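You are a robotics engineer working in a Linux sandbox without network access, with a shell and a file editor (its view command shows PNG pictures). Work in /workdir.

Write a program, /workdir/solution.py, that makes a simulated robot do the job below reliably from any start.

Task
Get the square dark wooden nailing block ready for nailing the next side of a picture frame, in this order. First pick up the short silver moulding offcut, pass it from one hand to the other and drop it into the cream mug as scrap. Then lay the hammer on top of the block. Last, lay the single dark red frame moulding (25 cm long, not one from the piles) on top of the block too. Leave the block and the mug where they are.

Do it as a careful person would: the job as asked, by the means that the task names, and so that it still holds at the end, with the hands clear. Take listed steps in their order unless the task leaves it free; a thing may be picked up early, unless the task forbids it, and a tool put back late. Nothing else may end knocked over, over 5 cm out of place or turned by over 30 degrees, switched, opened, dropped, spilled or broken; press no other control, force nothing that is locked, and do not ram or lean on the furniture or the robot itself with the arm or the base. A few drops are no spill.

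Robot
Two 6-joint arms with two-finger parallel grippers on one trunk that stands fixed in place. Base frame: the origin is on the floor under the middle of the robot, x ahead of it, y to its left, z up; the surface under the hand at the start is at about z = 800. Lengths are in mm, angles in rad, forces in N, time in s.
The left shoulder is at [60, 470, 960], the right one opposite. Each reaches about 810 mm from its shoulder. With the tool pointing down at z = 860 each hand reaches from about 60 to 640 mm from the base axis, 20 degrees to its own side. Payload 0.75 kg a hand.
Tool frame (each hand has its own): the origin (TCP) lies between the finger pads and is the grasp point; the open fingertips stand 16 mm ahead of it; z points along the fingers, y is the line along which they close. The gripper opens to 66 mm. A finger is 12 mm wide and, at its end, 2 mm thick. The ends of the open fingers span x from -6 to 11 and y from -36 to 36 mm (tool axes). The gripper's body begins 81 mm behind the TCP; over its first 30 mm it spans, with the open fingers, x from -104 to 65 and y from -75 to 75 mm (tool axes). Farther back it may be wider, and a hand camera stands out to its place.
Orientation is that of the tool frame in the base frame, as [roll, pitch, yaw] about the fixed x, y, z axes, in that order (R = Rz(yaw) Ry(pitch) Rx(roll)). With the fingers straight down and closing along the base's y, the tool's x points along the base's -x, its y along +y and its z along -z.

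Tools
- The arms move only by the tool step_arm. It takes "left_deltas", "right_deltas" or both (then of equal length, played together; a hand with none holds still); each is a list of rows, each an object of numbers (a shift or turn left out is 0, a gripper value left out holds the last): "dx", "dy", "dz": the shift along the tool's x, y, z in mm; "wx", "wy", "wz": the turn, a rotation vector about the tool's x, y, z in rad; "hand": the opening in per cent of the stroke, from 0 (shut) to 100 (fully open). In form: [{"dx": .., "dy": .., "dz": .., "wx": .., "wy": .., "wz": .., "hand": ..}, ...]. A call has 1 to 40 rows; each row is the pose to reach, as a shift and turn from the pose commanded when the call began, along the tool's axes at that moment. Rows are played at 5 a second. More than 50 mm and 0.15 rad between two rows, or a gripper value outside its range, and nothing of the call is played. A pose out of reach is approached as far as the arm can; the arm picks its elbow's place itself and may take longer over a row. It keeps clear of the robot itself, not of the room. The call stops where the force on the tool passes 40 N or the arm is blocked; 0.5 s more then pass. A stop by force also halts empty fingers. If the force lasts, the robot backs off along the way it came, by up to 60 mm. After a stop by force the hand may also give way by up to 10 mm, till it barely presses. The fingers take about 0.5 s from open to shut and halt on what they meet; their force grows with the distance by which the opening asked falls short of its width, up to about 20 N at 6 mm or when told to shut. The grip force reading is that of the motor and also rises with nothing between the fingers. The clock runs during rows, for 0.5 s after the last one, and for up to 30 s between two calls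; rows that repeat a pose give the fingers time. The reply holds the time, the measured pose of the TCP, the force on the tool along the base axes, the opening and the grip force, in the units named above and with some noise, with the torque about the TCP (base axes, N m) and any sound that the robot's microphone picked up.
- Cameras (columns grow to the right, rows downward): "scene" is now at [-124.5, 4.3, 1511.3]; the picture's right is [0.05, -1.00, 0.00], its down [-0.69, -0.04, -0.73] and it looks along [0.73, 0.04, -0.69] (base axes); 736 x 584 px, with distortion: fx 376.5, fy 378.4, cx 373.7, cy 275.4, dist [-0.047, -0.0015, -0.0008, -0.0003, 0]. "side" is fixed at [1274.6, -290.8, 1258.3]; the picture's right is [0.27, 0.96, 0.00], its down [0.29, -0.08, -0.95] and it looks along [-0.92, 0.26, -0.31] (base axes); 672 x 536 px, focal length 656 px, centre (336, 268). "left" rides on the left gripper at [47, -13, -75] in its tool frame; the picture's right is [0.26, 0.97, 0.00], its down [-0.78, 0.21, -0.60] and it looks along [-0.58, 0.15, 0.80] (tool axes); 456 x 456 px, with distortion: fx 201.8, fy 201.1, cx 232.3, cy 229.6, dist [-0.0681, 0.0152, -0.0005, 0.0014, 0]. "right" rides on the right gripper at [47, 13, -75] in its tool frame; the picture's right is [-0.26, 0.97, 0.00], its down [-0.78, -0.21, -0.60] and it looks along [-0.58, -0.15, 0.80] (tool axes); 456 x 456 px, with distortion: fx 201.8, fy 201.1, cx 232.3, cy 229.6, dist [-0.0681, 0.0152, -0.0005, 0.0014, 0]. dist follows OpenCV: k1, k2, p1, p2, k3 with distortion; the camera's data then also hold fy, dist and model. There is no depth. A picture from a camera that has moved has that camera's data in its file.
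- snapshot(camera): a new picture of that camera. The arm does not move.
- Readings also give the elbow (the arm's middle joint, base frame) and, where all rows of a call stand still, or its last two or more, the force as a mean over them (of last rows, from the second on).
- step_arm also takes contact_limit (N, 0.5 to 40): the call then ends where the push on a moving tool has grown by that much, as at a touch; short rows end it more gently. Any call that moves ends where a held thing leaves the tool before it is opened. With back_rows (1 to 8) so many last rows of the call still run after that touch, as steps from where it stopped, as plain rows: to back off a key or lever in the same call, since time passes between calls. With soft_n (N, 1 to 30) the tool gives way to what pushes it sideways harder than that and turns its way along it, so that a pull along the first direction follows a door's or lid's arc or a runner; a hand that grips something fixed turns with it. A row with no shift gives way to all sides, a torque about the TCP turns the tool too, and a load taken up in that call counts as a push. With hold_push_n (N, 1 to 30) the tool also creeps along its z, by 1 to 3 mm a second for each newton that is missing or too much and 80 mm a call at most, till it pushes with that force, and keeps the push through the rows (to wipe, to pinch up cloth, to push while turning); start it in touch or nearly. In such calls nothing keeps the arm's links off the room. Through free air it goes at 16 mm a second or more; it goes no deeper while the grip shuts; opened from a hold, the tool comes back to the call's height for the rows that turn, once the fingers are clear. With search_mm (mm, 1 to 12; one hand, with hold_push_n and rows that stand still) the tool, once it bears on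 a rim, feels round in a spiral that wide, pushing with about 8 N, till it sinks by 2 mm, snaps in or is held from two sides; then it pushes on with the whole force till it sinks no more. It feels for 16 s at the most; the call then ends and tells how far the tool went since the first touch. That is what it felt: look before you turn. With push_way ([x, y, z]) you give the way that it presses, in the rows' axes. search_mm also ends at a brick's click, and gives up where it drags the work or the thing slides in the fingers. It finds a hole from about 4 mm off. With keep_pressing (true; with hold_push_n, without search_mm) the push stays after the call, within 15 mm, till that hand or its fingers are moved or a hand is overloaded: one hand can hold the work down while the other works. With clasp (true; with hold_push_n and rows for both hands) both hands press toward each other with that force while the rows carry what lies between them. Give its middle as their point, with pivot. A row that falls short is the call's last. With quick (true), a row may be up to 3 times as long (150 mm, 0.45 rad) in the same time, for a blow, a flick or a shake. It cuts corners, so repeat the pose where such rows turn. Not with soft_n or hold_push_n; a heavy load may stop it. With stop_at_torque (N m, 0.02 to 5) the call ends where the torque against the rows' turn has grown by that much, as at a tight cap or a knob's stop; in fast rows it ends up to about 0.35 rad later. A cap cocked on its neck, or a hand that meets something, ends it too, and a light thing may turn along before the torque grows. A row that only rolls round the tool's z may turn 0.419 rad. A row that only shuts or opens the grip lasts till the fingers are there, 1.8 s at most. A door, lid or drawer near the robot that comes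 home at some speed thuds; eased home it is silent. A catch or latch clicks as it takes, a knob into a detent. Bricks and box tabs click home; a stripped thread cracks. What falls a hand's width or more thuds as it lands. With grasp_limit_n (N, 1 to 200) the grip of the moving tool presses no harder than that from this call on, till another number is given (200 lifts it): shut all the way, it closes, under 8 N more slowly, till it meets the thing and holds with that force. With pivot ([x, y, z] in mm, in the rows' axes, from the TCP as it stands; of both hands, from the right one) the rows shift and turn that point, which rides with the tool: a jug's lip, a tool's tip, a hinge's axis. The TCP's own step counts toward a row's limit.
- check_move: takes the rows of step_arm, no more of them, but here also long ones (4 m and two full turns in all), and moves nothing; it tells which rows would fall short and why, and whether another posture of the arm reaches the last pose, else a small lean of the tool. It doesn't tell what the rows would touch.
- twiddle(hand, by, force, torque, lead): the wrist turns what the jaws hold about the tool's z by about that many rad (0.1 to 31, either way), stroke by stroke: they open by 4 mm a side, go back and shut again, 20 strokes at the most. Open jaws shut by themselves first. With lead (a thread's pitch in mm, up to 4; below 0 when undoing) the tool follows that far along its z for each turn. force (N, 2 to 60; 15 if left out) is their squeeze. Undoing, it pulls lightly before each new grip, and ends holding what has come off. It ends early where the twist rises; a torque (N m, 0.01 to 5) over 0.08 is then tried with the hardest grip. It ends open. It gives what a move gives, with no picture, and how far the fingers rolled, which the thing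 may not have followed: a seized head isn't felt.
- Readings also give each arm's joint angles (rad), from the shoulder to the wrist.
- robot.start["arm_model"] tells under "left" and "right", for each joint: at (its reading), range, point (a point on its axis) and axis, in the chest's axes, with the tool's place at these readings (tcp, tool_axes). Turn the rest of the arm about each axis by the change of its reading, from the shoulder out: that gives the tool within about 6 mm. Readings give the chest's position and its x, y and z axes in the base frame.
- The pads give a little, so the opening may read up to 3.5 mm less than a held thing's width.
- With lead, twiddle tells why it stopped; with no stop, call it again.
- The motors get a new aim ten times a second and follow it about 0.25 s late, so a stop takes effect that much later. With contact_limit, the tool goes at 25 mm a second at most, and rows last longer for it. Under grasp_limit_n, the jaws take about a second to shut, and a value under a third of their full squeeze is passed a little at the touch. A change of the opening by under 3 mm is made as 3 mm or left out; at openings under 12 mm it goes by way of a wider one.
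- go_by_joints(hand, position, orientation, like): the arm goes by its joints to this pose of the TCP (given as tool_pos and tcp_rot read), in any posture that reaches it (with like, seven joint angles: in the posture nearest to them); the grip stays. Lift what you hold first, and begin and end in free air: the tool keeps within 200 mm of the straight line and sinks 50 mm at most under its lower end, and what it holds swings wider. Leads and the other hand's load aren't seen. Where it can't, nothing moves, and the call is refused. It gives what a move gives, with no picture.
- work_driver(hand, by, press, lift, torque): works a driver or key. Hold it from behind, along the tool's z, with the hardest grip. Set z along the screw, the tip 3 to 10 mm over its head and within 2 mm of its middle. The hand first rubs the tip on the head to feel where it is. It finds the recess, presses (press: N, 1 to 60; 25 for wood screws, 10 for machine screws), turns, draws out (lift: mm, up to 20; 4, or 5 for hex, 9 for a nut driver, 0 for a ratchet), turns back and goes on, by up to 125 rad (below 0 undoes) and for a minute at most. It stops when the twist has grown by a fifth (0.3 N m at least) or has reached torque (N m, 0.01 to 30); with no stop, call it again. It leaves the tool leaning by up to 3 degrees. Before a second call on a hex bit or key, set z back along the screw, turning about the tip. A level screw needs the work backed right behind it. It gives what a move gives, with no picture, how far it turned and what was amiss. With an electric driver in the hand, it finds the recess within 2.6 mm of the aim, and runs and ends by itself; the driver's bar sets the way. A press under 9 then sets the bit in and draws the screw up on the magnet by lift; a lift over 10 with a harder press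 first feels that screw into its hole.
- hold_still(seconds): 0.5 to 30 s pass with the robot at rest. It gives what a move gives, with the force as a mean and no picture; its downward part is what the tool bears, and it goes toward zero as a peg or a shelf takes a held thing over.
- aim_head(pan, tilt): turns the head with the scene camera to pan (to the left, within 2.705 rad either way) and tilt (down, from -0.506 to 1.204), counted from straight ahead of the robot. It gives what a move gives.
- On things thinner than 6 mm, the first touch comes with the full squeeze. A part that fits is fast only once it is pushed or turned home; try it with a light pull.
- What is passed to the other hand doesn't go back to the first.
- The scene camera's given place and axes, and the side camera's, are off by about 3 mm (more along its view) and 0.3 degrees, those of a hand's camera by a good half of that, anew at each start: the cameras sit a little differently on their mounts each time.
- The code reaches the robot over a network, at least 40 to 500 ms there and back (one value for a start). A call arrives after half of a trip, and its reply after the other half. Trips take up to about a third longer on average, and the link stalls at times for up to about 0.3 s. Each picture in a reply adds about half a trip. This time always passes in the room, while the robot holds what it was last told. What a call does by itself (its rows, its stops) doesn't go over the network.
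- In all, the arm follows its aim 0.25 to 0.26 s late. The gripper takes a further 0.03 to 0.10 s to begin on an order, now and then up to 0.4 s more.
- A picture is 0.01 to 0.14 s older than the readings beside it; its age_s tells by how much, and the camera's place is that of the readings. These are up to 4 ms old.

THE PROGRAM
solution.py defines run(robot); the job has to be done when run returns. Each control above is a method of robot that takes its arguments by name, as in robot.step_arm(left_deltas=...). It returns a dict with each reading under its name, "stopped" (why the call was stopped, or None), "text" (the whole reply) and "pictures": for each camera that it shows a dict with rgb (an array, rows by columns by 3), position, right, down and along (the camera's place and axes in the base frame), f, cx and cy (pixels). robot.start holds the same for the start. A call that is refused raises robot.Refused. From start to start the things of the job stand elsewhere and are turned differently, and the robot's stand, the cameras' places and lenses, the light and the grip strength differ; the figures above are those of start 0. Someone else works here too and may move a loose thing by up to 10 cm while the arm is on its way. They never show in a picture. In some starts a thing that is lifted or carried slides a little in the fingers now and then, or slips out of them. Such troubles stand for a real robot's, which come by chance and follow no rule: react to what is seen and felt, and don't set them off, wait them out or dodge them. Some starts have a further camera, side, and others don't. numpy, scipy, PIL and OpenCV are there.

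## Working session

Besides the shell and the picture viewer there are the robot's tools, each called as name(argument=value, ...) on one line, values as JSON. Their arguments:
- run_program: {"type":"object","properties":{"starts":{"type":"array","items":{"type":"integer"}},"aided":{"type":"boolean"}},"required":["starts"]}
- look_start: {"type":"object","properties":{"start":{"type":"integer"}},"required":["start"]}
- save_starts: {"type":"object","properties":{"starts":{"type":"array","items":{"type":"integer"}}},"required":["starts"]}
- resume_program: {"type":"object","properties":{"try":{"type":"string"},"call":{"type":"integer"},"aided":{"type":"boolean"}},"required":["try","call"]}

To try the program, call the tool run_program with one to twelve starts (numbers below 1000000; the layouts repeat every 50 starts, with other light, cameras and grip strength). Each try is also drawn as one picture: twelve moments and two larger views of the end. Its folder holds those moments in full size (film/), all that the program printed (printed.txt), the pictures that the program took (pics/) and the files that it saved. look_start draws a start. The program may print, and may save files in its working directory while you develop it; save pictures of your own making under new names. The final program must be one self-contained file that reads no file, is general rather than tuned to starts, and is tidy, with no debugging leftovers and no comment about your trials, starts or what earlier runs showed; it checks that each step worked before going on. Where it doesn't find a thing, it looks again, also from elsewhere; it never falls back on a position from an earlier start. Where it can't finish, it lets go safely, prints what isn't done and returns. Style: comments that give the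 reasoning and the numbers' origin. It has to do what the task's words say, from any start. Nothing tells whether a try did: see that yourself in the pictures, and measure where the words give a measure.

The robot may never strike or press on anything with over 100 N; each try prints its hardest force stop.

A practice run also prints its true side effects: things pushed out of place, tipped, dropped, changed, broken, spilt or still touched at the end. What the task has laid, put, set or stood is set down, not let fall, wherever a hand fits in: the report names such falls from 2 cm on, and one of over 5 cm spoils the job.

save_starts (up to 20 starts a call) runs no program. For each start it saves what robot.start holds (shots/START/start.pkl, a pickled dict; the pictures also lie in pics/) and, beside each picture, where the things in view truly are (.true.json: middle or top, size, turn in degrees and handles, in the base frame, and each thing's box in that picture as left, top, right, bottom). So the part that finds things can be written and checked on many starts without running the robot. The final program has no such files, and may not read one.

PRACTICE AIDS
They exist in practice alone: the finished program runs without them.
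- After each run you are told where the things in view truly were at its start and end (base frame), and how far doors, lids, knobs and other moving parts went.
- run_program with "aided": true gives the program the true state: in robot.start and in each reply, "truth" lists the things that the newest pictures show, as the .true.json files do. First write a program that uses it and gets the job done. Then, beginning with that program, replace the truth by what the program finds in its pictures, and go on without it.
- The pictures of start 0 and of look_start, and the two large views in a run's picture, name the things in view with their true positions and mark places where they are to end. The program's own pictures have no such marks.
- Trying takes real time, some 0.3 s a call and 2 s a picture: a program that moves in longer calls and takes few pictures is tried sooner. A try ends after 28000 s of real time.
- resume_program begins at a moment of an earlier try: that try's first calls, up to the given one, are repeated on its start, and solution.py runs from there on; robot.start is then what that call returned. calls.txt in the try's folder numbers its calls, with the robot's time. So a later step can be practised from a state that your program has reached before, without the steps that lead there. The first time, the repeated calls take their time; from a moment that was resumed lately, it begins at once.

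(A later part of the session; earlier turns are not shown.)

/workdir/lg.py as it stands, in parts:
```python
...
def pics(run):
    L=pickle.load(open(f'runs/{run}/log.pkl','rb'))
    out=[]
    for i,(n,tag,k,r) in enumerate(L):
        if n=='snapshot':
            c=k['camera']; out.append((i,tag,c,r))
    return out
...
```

View /workdir/v/m.png

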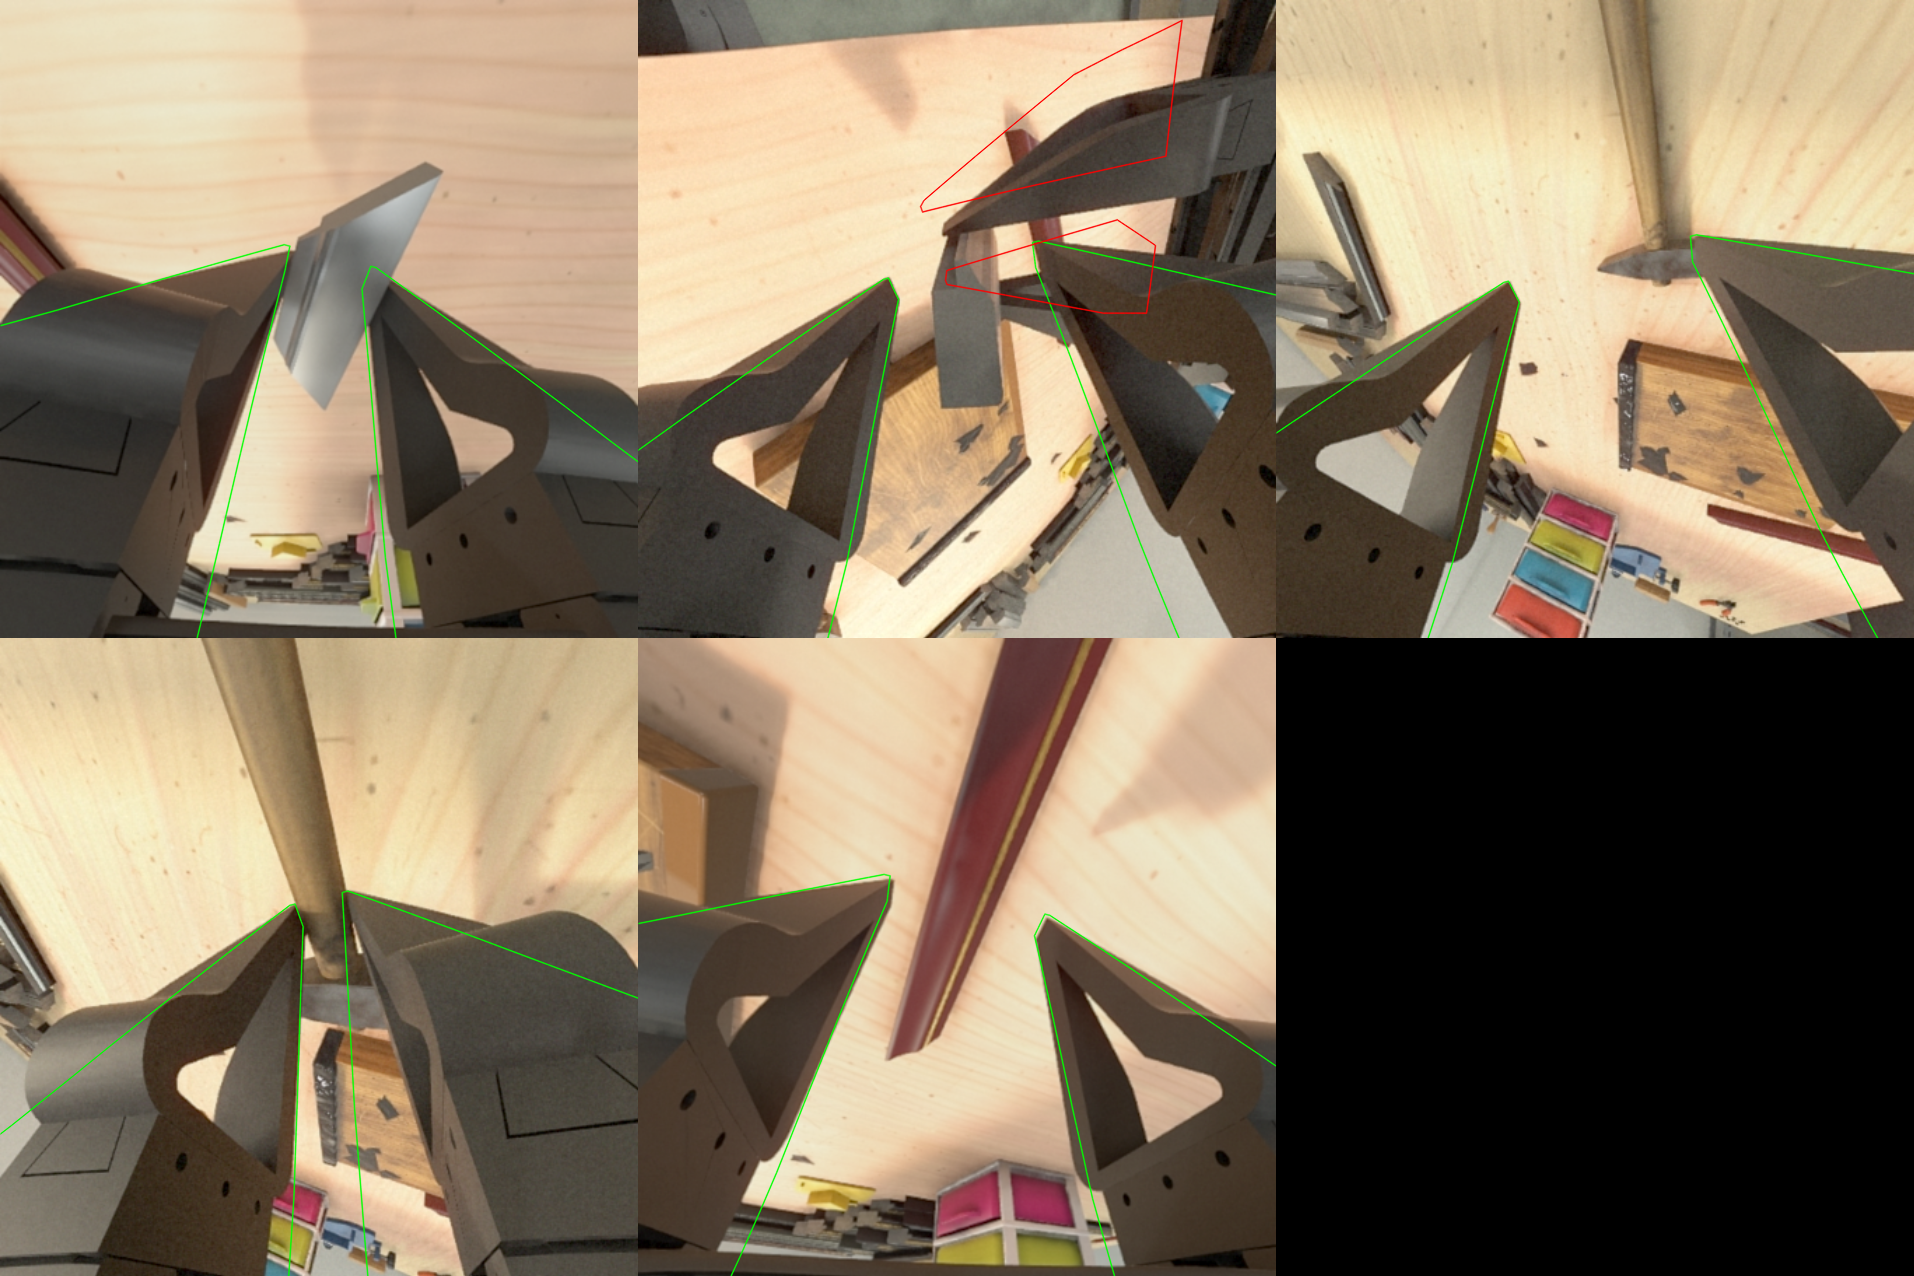

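```bash
cd /workdir; cat src/motion.py
```

```text
import numpy as np
import cv2
from scipy.spatial.transform import Rotation

UP = np.array([0.0, 0.0, 1.0])
DOWN = np.diag([-1.0, 1.0, -1.0])
TABLE = 800.0
UPPER_ARM, FOREARM, WRIST_TO_TCP = 305.8, 300.0, 200.0
MAX_STRETCH = 590.0
STROKE = 66.0
TIP = 16.0
PAD_X = 3.0


def turn(axis, angle):
    return Rotation.from_euler(axis, angle).as_matrix()


def heading(yaw):
    return np.array([np.cos(yaw), np.sin(yaw), 0.0])


def wrap(angle):
    return (angle + np.pi) % (2 * np.pi) - np.pi


def tool_axes(yaw, pitch=0.0, roll=0.0):
    return turn('z', yaw) @ turn('x', roll) @ turn('y', -pitch) @ DOWN


class Pose:
    def __init__(self, p, R):
        self.p, self.R = np.asarray(p, float), R

    def __matmul__(self, other):
        return Pose(self.p + self.R @ other.p, self.R @ other.R)

    def inv(self):
        return Pose(-self.R.T @ self.p, self.R.T)

    def apply(self, points):
        return np.asarray(points, float) @ self.R.T + self.p

    def shifted(self, by):
        return Pose(self.p + by, self.R)

    def backed(self, distance):
        return self.shifted(-distance * self.R[:, 2])

    @property
    def yaw(self):
        return np.arctan2(self.R[1, 0], self.R[0, 0])


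def flat(x, y, z, yaw):
    return Pose([x, y, z], turn('z', yaw))


class Arm:
    def __init__(self, rig, side):
        self.rig, self.side = rig, side
        start = rig.robot.start
        self.shoulder = np.add(start['chest position'], start['arm_model'][side]['point'][1])

    @property
    def pose(self):
        r = self.rig.reading
        return Pose(r[self.side + '_tool_pos'], Rotation.from_euler('xyz', r[self.side + '_tcp_rot']).as_matrix())

    @property
    def width(self):
        return self.rig.reading[self.side + '_gripper_width']

    def wrist(self, pose):
        return pose.backed(WRIST_TO_TCP).p

    def stretch(self, pose):
        return np.linalg.norm(self.wrist(pose) - self.shoulder)

    def azimuth(self, pose):
        v = self.wrist(pose) - self.shoulder
        return np.arctan2(v[1], v[0])

    def elbow(self, pose):
        v = self.wrist(pose) - self.shoulder
        d = np.linalg.norm(v)
        cosine = (UPPER_ARM ** 2 + d ** 2 - FOREARM ** 2) / (2 * UPPER_ARM * d)
        rise = np.arcsin(v[2] / d) + np.arccos(np.clip(cosine, -1, 1))
        return self.shoulder + UPPER_ARM * (np.cos(rise) * heading(self.azimuth(pose)) + np.sin(rise) * UP)

    def wrist_bend(self, pose):
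        forearm = self.wrist(pose) - self.elbow(pose)
        return np.arccos(np.clip(forearm @ pose.R[:, 2] / np.linalg.norm(forearm), -1, 1))

    def drawn_in(self, pose):
        v = self.wrist(pose) - self.shoulder
        excess = np.hypot(v[0], v[1]) - np.sqrt(MAX_STRETCH ** 2 - v[2] ** 2)
        return pose.shifted(-max(excess, 0.0) * heading(self.azimuth(pose)))

    def lean_and_yaw(self, pose):
        axis = np.cross(-UP, pose.R[:, 2])
        lean = axis / max(np.linalg.norm(axis), 1e-9) * np.arccos(np.clip(-pose.R[2, 2], -1, 1))
        upright = Rotation.from_rotvec(-lean).as_matrix() @ pose.R @ DOWN
        azimuth = self.azimuth(pose)
        return np.r_[lean, azimuth + wrap(np.arctan2(upright[1, 0], upright[0, 0]) - azimuth)]

    def between(self, a, b, shares):
        qa, qb = self.lean_and_yaw(a), self.lean_and_yaw(b)
        poses = []
        for s in shares:
            q = qa + s * (qb - qa)
            poses.append(self.drawn_in(Pose(a.p + s * (b.p - a.p), Rotation.from_rotvec(q[:3]).as_matrix() @ tool_axes(q[3]))))
        return poses

    def rows_needed(self, a, b, step):
        swing = np.linalg.norm(self.lean_and_yaw(b) - self.lean_and_yaw(a))
        return int(np.ceil(max(np.linalg.norm(b.p - a.p) / step, swing / 0.08, 1)))

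    def move(self, goal, step=25.0, opening=None, **options):
        return self.rig.move({self: goal}, step, opening, **options)

    def settle(self, goal, tolerance=2.5, tries=3):
        for _ in range(tries):
            off = self.drawn_in(goal).inv() @ self.pose
            if np.linalg.norm(off.p) < tolerance and Rotation.from_matrix(off.R).magnitude() < 0.02:
                return
            self.move(goal)

    def grip(self, opening):
        hand = float(np.clip(100 * opening / STROKE, 0, 100))
        self.rig.call('step_arm', **{self.side + '_deltas': [{'hand': hand}] * 2})
        return self.width


class Rig:
    def __init__(self, robot):
        self.robot, self.reading = robot, robot.start
        self.left, self.right = Arm(self, 'left'), Arm(self, 'right')

    def call(self, name, **arguments):
        self.reading = getattr(self.robot, name)(**arguments)
        return self.reading

    def move(self, goals, step=25.0, opening=None, **options):
        count = max(arm.rows_needed(arm.pose, goal, step) for arm, goal in goals.items())
        shares = (1 - np.cos(np.pi * np.arange(1, count + 1) / count)) / 2
        paths = {arm: arm.between(arm.pose, goal, shares) for arm, goal in goals.items()}
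        for first in range(0, count, 24):
            deltas = {}
            for arm, path in paths.items():
                here = (arm.pose if first == 0 else path[first - 1]).inv()
                rows = []
                for pose in path[first:first + 24]:
                    rel = here @ pose
                    values = np.r_[rel.p, Rotation.from_matrix(rel.R).as_rotvec()]
                    rows.append(dict(zip(('dx', 'dy', 'dz', 'wx', 'wy', 'wz'), map(float, values))))
                    if opening is not None:
                        rows[-1]['hand'] = float(np.clip(100 * opening / STROKE, 0, 100))
                deltas[arm.side + '_deltas'] = rows + rows[-1:]
            reply = self.call('step_arm', **deltas, **options)
            if reply['stopped'] or 'out of reach' in reply['text']:
                return False
        return True
```

```bash
cd /workdir; cat src/plan.py; cat src/dev.py; cat src/aid1.py
```

```text
BLOCK_TOP = TABLE + 30.0
BLOCK_NEAR, BLOCK_FENCE, BLOCK_HALF_WIDTH = -115.0, 118.0, 100.0
MUG_RADIUS, MUG_RIM = 39.0, TABLE + 95.0


def hand_balls(opening):
    half = opening / 2
    balls = [(47, 0, -75, 24), (-80, 0, -103, 28), (0, 0, -165, 35), (0, 0, -200, 38)]
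    balls += [(0, y, -118, 30) for y in (-78, -40, 0, 40, 78)]
    for s in (-1, 1):
        balls += [(PAD_X, s * (half + 1), 11, 5), (PAD_X, s * (half + 4), -4, 7), (PAD_X, s * (half + 8), -22, 11),
                  (PAD_X, s * (half + 14), -45, 17), (PAD_X, s * (half + 20), -72, 22)]
    return np.array(balls, float)


def gap_to_box(points, frame, low, high):
    q = frame.inv().apply(points)
    outside = np.maximum(np.maximum(low - q, q - high), 0)
    return np.linalg.norm(outside, axis=1)


def gap_to_mug(points, mug):
    across = np.hypot(*(points[:, :2] - mug.p[:2]).T)
    gaps = [np.hypot(np.maximum(across - radius, 0), np.maximum(points[:, 2] - top, 0))
            for radius, top in ((MUG_RADIUS + 4, MUG_RIM + 15), (MUG_RADIUS + 38, MUG_RIM - 12))]
    return np.minimum(*gaps)


def arm_balls(arm, pose, opening):
    balls = hand_balls(opening)
    wrist, elbow = arm.wrist(pose), arm.elbow(pose)
    forearm = [wrist + s * (elbow - wrist) for s in (0.2, 0.4, 0.6)]
    return np.vstack([pose.apply(balls[:, :3]), forearm]), np.r_[balls[:, 3], [35, 35, 35]]


def grip_on(along, across, backwards, pitch, roll, opening):
    """Tool pose in the frame of a lying thing, with the lowest finger corner on the surface."""
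    R = tool_axes(np.pi * backwards, pitch, roll)
    corners = np.array([(x, y, TIP) for x in (PAD_X - 5, PAD_X + 5) for y in (-opening / 2, opening / 2)])
    contact = np.array([PAD_X, 0, TIP - 9]) @ R.T
    return Pose([along - contact[0], across - contact[1], -(corners @ R.T)[:, 2].min()], R)


HAMMER_OUTLINE = np.array([(-110, -43.5, 0), (-89, -43.5, 0), (-100, 43.5, 0), (-117, -3, 0), (117, -15, 0), (117, 9, 0)])
MOULDING_OUTLINE = np.array([(u, v, 0) for u in (-125, 125) for v in (-15, 15)], float)
LANE_SPLIT = 22.0


def places_for(name):
    """Lying poses in the block's frame and what each costs."""
    if name == 'hammer':
        grid = np.meshgrid(np.arange(-70, 61, 5.0), np.arange(-65, 0, 5.0), np.radians(np.arange(-180, 180, 5)))
        outline = HAMMER_OUTLINE
    else:
        grid = np.meshgrid(np.arange(-50, -19, 5.0), [58.0], np.radians([0, 180]))
        outline = MOULDING_OUTLINE
    x, y, yaw = (g.ravel() for g in grid)
    px = x[:, None] + np.cos(yaw)[:, None] * outline[:, 0] - np.sin(yaw)[:, None] * outline[:, 1]
    py = y[:, None] + np.sin(yaw)[:, None] * outline[:, 0] + np.cos(yaw)[:, None] * outline[:, 1]
    overhang = np.maximum(np.maximum(BLOCK_NEAR - px, np.abs(py) - BLOCK_HALF_WIDTH), 0).max(axis=1)
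    on_fence = px.max(axis=1) > BLOCK_FENCE - 12
    margin = np.minimum(x - BLOCK_NEAR, BLOCK_HALF_WIDTH - np.abs(y))
    cost = 0.3 * overhang + 0.6 * np.maximum(55 - margin, 0)
    if name == 'hammer':
        head_on = (px[:, :3].min(axis=1) > BLOCK_NEAR + 12) & (py[:, :3].min(axis=1) > -BLOCK_HALF_WIDTH + 2)
        keep = head_on & (py.max(axis=1) < LANE_SPLIT) & (px[:, :4].max(axis=1) < BLOCK_FENCE - 15)
        cost = cost + 15 * on_fence
    else:
        keep = ~on_fence
    return np.c_[x, y, yaw, cost][keep]


def plan_transfer(arm, name, thing, block, mug):
    along, across, opening = (-60.0, -3.0, 46.0) if name == 'hammer' else (0.0, 0.0, 56.0)
    places = places_for(name)
    yaws = block.yaw + places[:, 2]
    spots = block.apply(np.c_[places[:, :2], np.full(len(places), BLOCK_TOP - TABLE)])
    best = None
    for backwards in (0, 1):
        for pitch in range(0, 46, 5):
            for roll in (range(-24, 25, 4) if name == 'hammer' else (-8, -4, 0, 4, 8)):
                grip = grip_on(along, across, backwards, np.radians(pitch), np.radians(roll), opening)
                pick = thing @ grip
                cost = 0.25 * pitch + 0.5 * abs(roll) + 0.06 * roll ** 2
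                cost += 5 * max(arm.stretch(pick.shifted(20 * UP)) - MAX_STRETCH + 4, 0) + 0.1 * max(arm.stretch(pick) - 560, 0)
                cost += 60 * max(abs(wrap(thing.yaw + np.pi * backwards - arm.azimuth(pick))) - 2.0, 0)
                cost += 150 * max(0.35 - arm.wrist_bend(pick), 0)
                points, radii = arm_balls(arm, pick, opening)
                cost += 2 * max(20 - (gap_to_mug(points, mug) - radii).min(), 0)
                cost += 2 * max(8 - (gap_to_box(points, block, [BLOCK_NEAR, -103, 0], [133, 103, 37]) - radii).min(), 0)
                w = arm.wrist(grip.shifted(20 * UP))
                wrists = spots + np.c_[np.cos(yaws) * w[0] - np.sin(yaws) * w[1], np.sin(yaws) * w[0] + np.cos(yaws) * w[1], np.full(len(yaws), w[2])]
                stretch = np.linalg.norm(wrists - arm.shoulder, axis=1)
                total = cost + places[:, 3] + 5 * np.maximum(stretch - MAX_STRETCH + 4, 0) + 0.1 * np.maximum(stretch - 560, 0)
                for i in np.argsort(total)[:8]:
                    if best is not None and total[i] > best[0]:
                        break
                    place = flat(*spots[i], yaws[i])
                    points, radii = arm_balls(arm, place @ grip, opening)
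                    value = total[i] + 2 * max(20 - (gap_to_mug(points, mug) - radii).min(), 0)
                    if best is None or value < best[0]:
                        best = (value, grip, place, (backwards, pitch, roll, places[i, :2], round(np.degrees(places[i, 2]))))
    return best

# ---------------------------------------------------------------- dev only
import pickle
LOG = []
class Spy:
    def __init__(s, robot):
        s._r = robot; s.start = robot.start; s.Refused = robot.Refused; s.n = 0; s.tag = ''
        LOG.append(('start', '', {}, robot.start))
    def __getattr__(s, name):
        f = getattr(s._r, name)
        def g(**k):
            r = f(**k); s.n += 1
            LOG.append((name, s.tag, k, r))
            extra = [l for l in r['text'].split('\n') if not l.startswith(('left_', 'right_', 'chest', 'head', 't:', 'taken', 'left joints', 'right joints'))]
            if (extra or r['stopped']) and 'as much as was asked' not in r['text']: print('   [%d] !!' % s.n, extra or r['stopped'])
            return r
        return g
def dump():
    pickle.dump(LOG, open('log.pkl', 'wb'))
def say(arm, tag, goal=None):
    r = arm.rig.reading; s = arm.side
    e = '' if goal is None else 'err %s %s' % (np.round(arm.pose.p - goal.p, 1), np.round(np.degrees(Rotation.from_matrix(arm.pose.R @ goal.R.T).as_rotvec()), 1))
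    print('[%d] %s %s' % (arm.rig.robot.n, s[0], tag), r[s + '_tool_pos'], e, 'F', r[s + '_wrist_force'], 'w', arm.width, r[s + '_gripper_force'], 'q', np.round(np.delete(r[s + '_joint angles'], 2), 2))
def snap(rig,cam,tag):
    rig.robot.tag=tag
    r=rig.robot.snapshot(camera=cam); r['reading']=rig.reading
    for t in r['truth']:
        k=t['name'][:6]+('T' if 'top' in t else '')
        if k in ('silver','hammer','twenty','mug','nailinT'): TR[k]=t
    return r
TR={}
def tr(k):
    t=TR[k]; return '%s %s yaw %s tilt %s z %s'%(k,t['centre'],t['yaw'],t['tilt'],t['foot_top_z'])
def obj(k):
    t=TR[k]; return flat(*t['centre'][:2],TABLE,np.radians(t['yaw']))
def block():
    t=TR['nailinT']; return flat(*t['top'][:2],TABLE,np.radians(t['yaw']+91))
def mugp():
    return Pose(obj('mug').apply([-19,0,0]),np.eye(3))
def touch(arm,goal,depth=7):
    for i in range(3):
        g=goal.shifted(-UP*depth*(i+1))
        ok=arm.move(g,step=5,contact_limit=12); say(arm,'touch',goal)
        lag=arm.pose.p[2]-g.p[2]
        if lag>4.5 or not ok: break
def run(robot):
    robot=Spy(robot)
    try: job(robot)
    finally: dump()
def descend(rig,arm,k,plan,opening):
    for att in range(3):
        o=obj(k); g=plan(o)
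        moved=False
        for h in (110,65,35):
            arm.move(g.shifted(UP*h),opening=opening if h<110 else 66,step=25 if h==110 else 12)
            if h==35: arm.settle(g.shifted(UP*h))
            snap(rig,arm.side,k+str(h))
            if np.linalg.norm(obj(k).p-o.p)>5: moved=True; print('MOVED at',h,k,obj(k).p-o.p); break
        if not moved: break
        arm.move(arm.pose.shifted(UP*50))
    arm.move(g.shifted(UP*8),step=8); arm.settle(g.shifted(UP*8)); say(arm,'pre',g.shifted(UP*8))
    snap(rig,arm.side,k+'8')
    touch(arm,g)
    arm.grip(0); say(arm,'shut',g); 
    return o,g
def job(robot):
    rig=Rig(robot); L,R=rig.left,rig.right
    park={L:Pose([330,470,1080],tool_axes(0)),R:Pose([330,-470,1080],tool_axes(0))}
    rig.move(park); rig.call('aim_head',pan=0,tilt=0.8); snap(rig,'scene','survey')
    def sgn(o): return 1 if abs(wrap(o.yaw-L.azimuth(Pose(o.p,DOWN))))<np.pi/2 else -1
    o,g=descend(rig,L,'silver',lambda o:o@grip_on(-7*sgn(o),0,sgn(o)<0,0,0,66),66); s=sgn(o)
    inhand=L.pose.inv()@o
    L.move(L.pose.shifted(UP*70),step=12); snap(rig,'left','heldL'); print(tr('silver'),(L.pose@inhand).apply([0,0,9]))
    al=np.radians(50)
    H=Pose([block().p[0]-215,block().p[1]+40,895],tool_axes(-np.pi/2,al))
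    zr=H.R[:,0]; xr=np.array([-1.,0,0]); Rr=np.c_[xr,np.cross(zr,xr),zr]
    L.move(H); L.settle(H); say(L,'offer',H); snap(rig,'left','offerL'); print(tr('silver'), (L.pose@inhand).apply([0,0,9]))
    if L.width>20:
        tgt=(L.pose@inhand).apply([s*30,-5,9])
        G=Pose(tgt-PAD_X*xr,Rr)
        R.move(G.backed(130),opening=52)
        for b in (60,30):
            R.move(G.backed(b),step=12); R.settle(G.backed(b)); snap(rig,'right','hand%d'%b)
        R.move(G,step=8); R.settle(G); say(R,'at',G); snap(rig,'right','hand0'); snap(rig,'left','hand0L')
        R.grip(0); say(R,'shut')
        inR=R.pose.inv()@L.pose@inhand
        L.grip(50); L.move(L.pose.backed(70),step=12); snap(rig,'right','heldR'); print(tr('silver'),(R.pose@inR).apply([0,0,9]))
        L.move(park[L],opening=66)
        m=mugp().p; az=R.azimuth(Pose(m,DOWN)); tip=inR.apply([-s*50,0,9])
        def over(z):
            Rm=tool_axes(az); return Pose(np.r_[m[:2],z]-Rm@tip,Rm)
        R.move(Pose(R.pose.p+[0,-40,110],tool_axes(0)))
        R.move(over(915)); snap(rig,'right','mug915'); 
        if np.linalg.norm(mugp().p-m)>5: print('MOVED mug',mugp().p-m); m=mugp().p; R.move(over(915))
        R.settle(over(915)); snap(rig,'right','mug915'); print(tr('silver'),(R.pose@inR).apply([0,0,9]),m)
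        R.move(over(825),step=10,contact_limit=15); say(R,'in',over(825))
        R.grip(34); R.move(over(930),step=12); R.grip(66); snap(rig,'right','dropped')
    rig.move(park,opening=66); snap(rig,'scene','dropped')
    for arm,k,name,op in ((R,'hammer','hammer',46),(L,'twenty','moulding',56)):
        P={}
        def plan(o):
            P['b']=plan_transfer(arm,name,o,block(),mugp()); print(name,round(P['b'][0]),P['b'][3]); return o@P['b'][1]
        o,g=descend(rig,arm,k,plan,op)
        _,grip,place,_=P['b']; grip=o.inv()@arm.pose
        arm.move(arm.pose.shifted(UP*75),step=10); say(arm,'lift'); snap(rig,arm.side,k+'held'); print(tr(k),(arm.pose@grip.inv()).apply([0,0,10]))
        t=place@grip
        arm.move(t.shifted(UP*45),step=18); arm.settle(t.shifted(UP*45)); say(arm,'over',t.shifted(UP*45)); snap(rig,arm.side,k+'over'); snap(rig,'scene',k+'over'); print(tr(k),(arm.pose@grip.inv()).apply([0,0,10]))
        arm.move(t.shifted(UP*12),step=8); arm.settle(t.shifted(UP*12))
        touch(arm,t); snap(rig,'side',k+'down'); print(tr(k))
        arm.grip(arm.width+18); arm.move(arm.pose.shifted(UP*70),step=12); snap(rig,arm.side,k+'laid'); print(tr(k),place.p,np.degrees(place.yaw))
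        arm.move(arm.pose.shifted(UP*60),opening=66); arm.move(park[arm]); snap(rig,'scene',k+'laid')
```

```bash
cd /workdir; cat src/vision.py; cat vlib.py; cat lg.py; cat tr.py; cat geo.py; cat mont.py; ls; ls runs
```

```text
# ----------------------------------------------------------------------------- shapes

def moulding_parts(length):
    def prism(profile):
        return np.array([(s * (length / 2 - 15 - v), v, w) for v, w in profile for s in (-1, 1)], float)
    return [prism([(-15, 0), (-15, 16.5), (-13, 18), (-4, 17.5), (5, 15.5), (9, 14), (9, 0)]),
            prism([(5, 7.5), (5, 15.5), (9, 14), (15, 10.5), (15, 7.5)])]


def ring(radius, z, count=24):
    a = np.linspace(0, 2 * np.pi, count, endpoint=False)
    return np.c_[radius * np.cos(a), radius * np.sin(a), np.full(count, float(z))]


def box(xs, ys, zs):
    return np.array([(x, y, z) for x in xs for y in ys for z in zs], float)


def hammer_parts():
    head = np.vstack([box((-110, -89), (-43.5, 12), (0, 21)), box((-101, -98), (43.5,), (0, 21))])
    ovals = [np.c_[np.full(12, u), ring(1, 0, 12)[:, :2] * size + (-3, 10.5)]
             for u, size in ((-117, (8, 6.5)), (113, (12, 10)), (117, (9, 7)))]
    return [head, np.vstack(ovals)]


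FINGER = [(16, -1.5, 8, 2), (-45, -10, 16.5, 27), (-62, -12, 19, 30), (-100, -12, 19, 60)]


def finger_parts(opening, sections=None, grow=0.0):
    sections = FINGER if sections is None else sections
    return [np.vstack([box((x0 - grow, x1 + grow), (s * (opening / 2 - grow), s * (opening / 2 + y1 + grow)), (z + grow,))
                       for z, x0, x1, y1 in sections]) for s in (-1, 1)]


class View:
    def __init__(self, picture):
        self.rgb = picture['rgb']
        u, _, vt = np.linalg.svd(np.array([picture['right'], picture['down'], picture['along']], float).T)
        self.pose = Pose(picture['position'], u @ vt)
        self.focal = np.array([picture['f'], picture.get('fy', picture['f'])])
        self.centre = np.array([picture['cx'], picture['cy']])
        self.dist = np.asarray(picture.get('dist', np.zeros(5)), float)
        self.visible = np.zeros(self.rgb.shape[:2], np.float32)
        self.visible[3:-3, 3:-3] = 1
        self.log = np.log(cv2.GaussianBlur(self.rgb.astype(np.float32), (0, 0), 0.7) + 10)

    def project(self, points):
        q = (points - self.pose.p) @ self.pose.R
        depth = np.maximum(q[..., 2], 1.0)
        x, y = q[..., 0] / depth, q[..., 1] / depth
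        r2 = np.minimum(x * x + y * y, 4.0)
        k1, k2, p1, p2, k3 = self.dist
        radial = 1 + r2 * (k1 + r2 * (k2 + r2 * k3))
        return np.stack([x * radial + 2 * p1 * x * y + p2 * (r2 + 2 * x * x),
                         y * radial + p1 * (r2 + 2 * y * y) + 2 * p2 * x * y], -1) * self.focal + self.centre

    def silhouette(self, part):
        """The corners of a convex part that form its outline, in order round it."""
        rays = part - self.pose.p
        ahead = rays.mean(axis=0) / np.linalg.norm(rays.mean(axis=0))
        across = np.linalg.svd(ahead[None])[2][1:]
        flat_points = (rays @ across.T / np.maximum(rays @ ahead, 1.0)[:, None]).astype(np.float32)
        return part[cv2.convexHull(flat_points, returnPoints=False).ravel()]

    def polygon(self, part):
        corners = self.silhouette(part)
        shares = np.linspace(0, 1, 8, endpoint=False)[:, None, None]
        points = (corners + shares * (np.roll(corners, -1, 0) - corners)).transpose(1, 0, 2).reshape(-1, 3)
        return np.clip(self.project(points), -4000, 4000).astype(np.float32)

    def hide(self, parts):
        for part in parts:
            cv2.fillPoly(self.visible, [self.polygon(part).round().astype(np.int32)], 0)
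import pickle
for f in ('motion','plan','vision'): exec(open(f'src/{f}.py').read())
from mont import mont
from lg import pics
def toolpose(r,side):
    return Pose(r[side+'_tool_pos'],Rotation.from_euler('xyz',r[side+'_tcp_rot']).as_matrix())
def gam(im): return np.ascontiguousarray((255*(im[...,::-1]/255.)**0.7).astype(np.uint8))
def draw(im,v,parts,col=(0,255,0),k=1):
    for p in parts: cv2.polylines(im,[((v.polygon(p)+.5)*k*16-8).round().astype(np.int32)],True,col,1,cv2.LINE_AA,4)
import pickle,sys,cv2,numpy as np
from mont import mont
def pics(run):
    L=pickle.load(open(f'runs/{run}/log.pkl','rb'))
    out=[]
    for i,(n,tag,k,r) in enumerate(L):
        if n=='snapshot':
            c=k['camera']; out.append((i,tag,c,r))
    return out
def lab(r,c,t):
    im=r['pictures'][c]['rgb'][...,::-1].copy(); cv2.putText(im,t,(3,14),0,0.5,(0,255,0),1); return im
if __name__=='__main__':
    run=sys.argv[1]; want=sys.argv[4:]
    o=[lab(r,c,f'{i} {tag} {c}') for i,tag,c,r in pics(run) if c in want or tag in want or str(i) in want]
    mont(o,'v/m.png',int(sys.argv[2]),float(sys.argv[3]))
import json,glob
def truth(s):
    th={}
    for f in glob.glob(f'shots/{s}/pics/*.true.json'):
        for t in json.load(open(f))['things']: th[t['name'][:6]+('T' if 'top' in t else '')]=t
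    return th
import numpy as np, cv2
from scipy.spatial.transform import Rotation as Rot
class Cam:
    def __init__(s,p):
        s.rgb=p.get('rgb'); s.pos=np.array(p['position'],float)
        R=np.array([p['right'],p['down'],p['along']],float).T
        u,_,vt=np.linalg.svd(R); s.R=u@vt
        s.f=np.array([p['f'],p.get('fy',p['f'])]); s.c=np.array([p['cx'],p['cy']]); s.dist=np.array(p.get('dist',np.zeros(5)),float)
    def proj(s,P):
        Q=(np.asarray(P,float)-s.pos)@s.R
        z=np.maximum(Q[...,2],1e-3); x=Q[...,0]/z; y=Q[...,1]/z
        r2=np.minimum(x*x+y*y,4.0); k1,k2,p1,p2,k3=s.dist
        g=1+r2*(k1+r2*(k2+r2*k3))
        return np.stack([x*g+2*p1*x*y+p2*(r2+2*x*x),y*g+p1*(r2+2*y*y)+2*p2*x*y],-1)*s.f+s.c
    def ray(s,uv):
        K=np.array([[s.f[0],0,s.c[0]],[0,s.f[1],s.c[1]],[0,0,1]])
        n=cv2.undistortPoints(np.array(uv,float).reshape(-1,1,2),K,s.dist).reshape(-1,2)
        return np.c_[n,np.ones(len(n))]@s.R.T
    def on(s,uv,z):
        d=s.ray(uv); return s.pos+d*((z-s.pos[2])/d[:,2:3])
    def ortho(s,x0,x1,y0,y1,z,res,img=None):
        X,Y=np.meshgrid(np.arange(x1,x0,-res),np.arange(y1,y0,-res),indexing='ij')
        uv=s.proj(np.stack([X,Y,np.full_like(X,z,dtype=float)],-1)).astype(np.float32)
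        return cv2.remap(s.rgb if img is None else img,uv[...,0],uv[...,1],cv2.INTER_LINEAR)
def load(png):
    import json
    d=json.load(open(png[:-4]+'.json')); d['rgb']=cv2.imread(png)[...,::-1].copy(); return Cam(d)
import sys,cv2,numpy as np
def mont(files,out,cols=3,scale=1.0):
    ims=[cv2.imread(f) if isinstance(f,str) else f for f in files]
    ims=[cv2.resize(i,None,fx=scale,fy=scale,interpolation=cv2.INTER_AREA if scale<1 else cv2.INTER_CUBIC) for i in ims]
    h=max(i.shape[0] for i in ims); w=max(i.shape[1] for i in ims)
    rows=(len(ims)+cols-1)//cols
    M=np.zeros((rows*h,cols*w,3),np.uint8)
    for k,i in enumerate(ims):
        M[k//cols*h:k//cols*h+i.shape[0],k%cols*w:k%cols*w+i.shape[1]]=i
    cv2.imwrite(out,M)
if __name__=='__main__':
    mont(sys.argv[4:],sys.argv[1],int(sys.argv[2]),float(sys.argv[3]))
crop.py
geo.py
lg.py
mont.py
pics
runs
shots
solution.py
src
start0
tab.py
tplan.py
tr.py
v
vlib.py
003_start0
004_start1
005_start14
005_start3
```

```bash
cd /workdir; python -c "
from lg import *
for run in ['004_start1','005_start3','005_start14']:
    print(run,[(i,t,c[0]) for i,t,c,r in pics(run)])
"; python lg.py 005_start14 2 1.0 scene
```

```text
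004_start1 [(3, 'survey', 's'), (6, 'offcut110', 'l'), (8, 'offcut60', 'l'), (10, 'offcut35', 'l'), (16, 'offcut35', 'l'), (20, 'offcut0', 'l'), (22, 'held', 'l'), (24, 'held', 'l'), (27, 'held', 'l'), (33, 'hand100', 'r'), (36, 'hand50', 'r'), (38, 'hand25', 'r'), (39, 'hand', 's'), (40, 'hand', 's'), (42, 'hand0', 'r'), (43, 'hand0', 'l'), (45, 'hand', 's'), (46, 'hand', 's'), (49, 'heldR', 'r'), (50, 'heldR', 'l'), (52, 'mug', 's'), (59, 'mug950', 'r'), (65, 'mug915', 'r'), (66, 'mug', 's'), (68, 'in', 'r'), (69, 'in', 's'), (73, 'dropped', 'r'), (75, 'dropped', 's')]
005_start3 [(3, 'survey', 's'), (5, 'silver110', 'l'), (7, 'silver65', 'l'), (9, 'silver35', 'l'), (11, 'silver8', 'l'), (15, 'heldL', 'l'), (18, 'offerL', 'l'), (21, 'hand60', 'r'), (23, 'hand30', 'r'), (25, 'hand0', 'r'), (26, 'hand0L', 'l'), (30, 'heldR', 'r'), (34, 'mug915', 'r'), (35, 'mug915', 'r'), (40, 'dropped', 'r'), (42, 'dropped', 's'), (44, 'hammer110', 'r'), (46, 'hammer65', 'r'), (51, 'hammer35', 'r'), (54, 'hammer8', 'r'), (58, 'hammerheld', 'r'), (62, 'hammerover', 'r'), (63, 'hammerover', 's'), (67, 'hammerdown', 's'), (70, 'hammerlaid', 'r'), (74, 'hammerlaid', 's'), (76, 'twenty110', 'l'), (78, 'twenty65', 'l'), (83, 'twenty35', 'l'), (86, 'twenty8', 'l'), (90, 'twentyheld', 'l'), (95, 'twentyover', 'l'), (96, 'twentyover', 's'), (99, 'twentydown', 's'), (102, 'twentylaid', 'l'), (106, 'twentylaid', 's')]
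005_start14 [(3, 'survey', 's'), (5, 'silver110', 'l'), (7, 'silver65', 'l'), (9, 'silver35', 'l'), (11, 'silver8', 'l'), (15, 'heldL', 'l'), (19, 'offerL', 'l'), (24, 'hand60', 'r'), (27, 'hand30', 'r'), (29, 'hand0', 'r'), (30, 'hand0L', 'l'), (34, 'heldR', 'r'), (38, 'mug915', 'r'), (40, 'mug915', 'r'), (45, 'dropped', 'r'), (47, 'dropped', 's'), (49, 'hammer110', 'r'), (51, 'hammer65', 'r'), (53, 'hammer35', 'r'), (55, 'hammer8', 'r'), (60, 'hammerheld', 'r'), (64, 'hammerover', 'r'), (65, 'hammerover', 's'), (70, 'hammerdown', 's'), (73, 'hammerlaid', 'r'), (76, 'hammerlaid', 's'), (78, 'twenty110', 'l'), (80, 'twenty65', 'l'), (82, 'twenty35', 'l'), (84, 'twenty8', 'l'), (88, 'twentyheld', 'l'), (93, 'twentyover', 'l'), (94, 'twentyover', 's'), (100, 'twentydown', 's'), (103, 'twentylaid', 'l'), (107, 'twentylaid', 's')]
```

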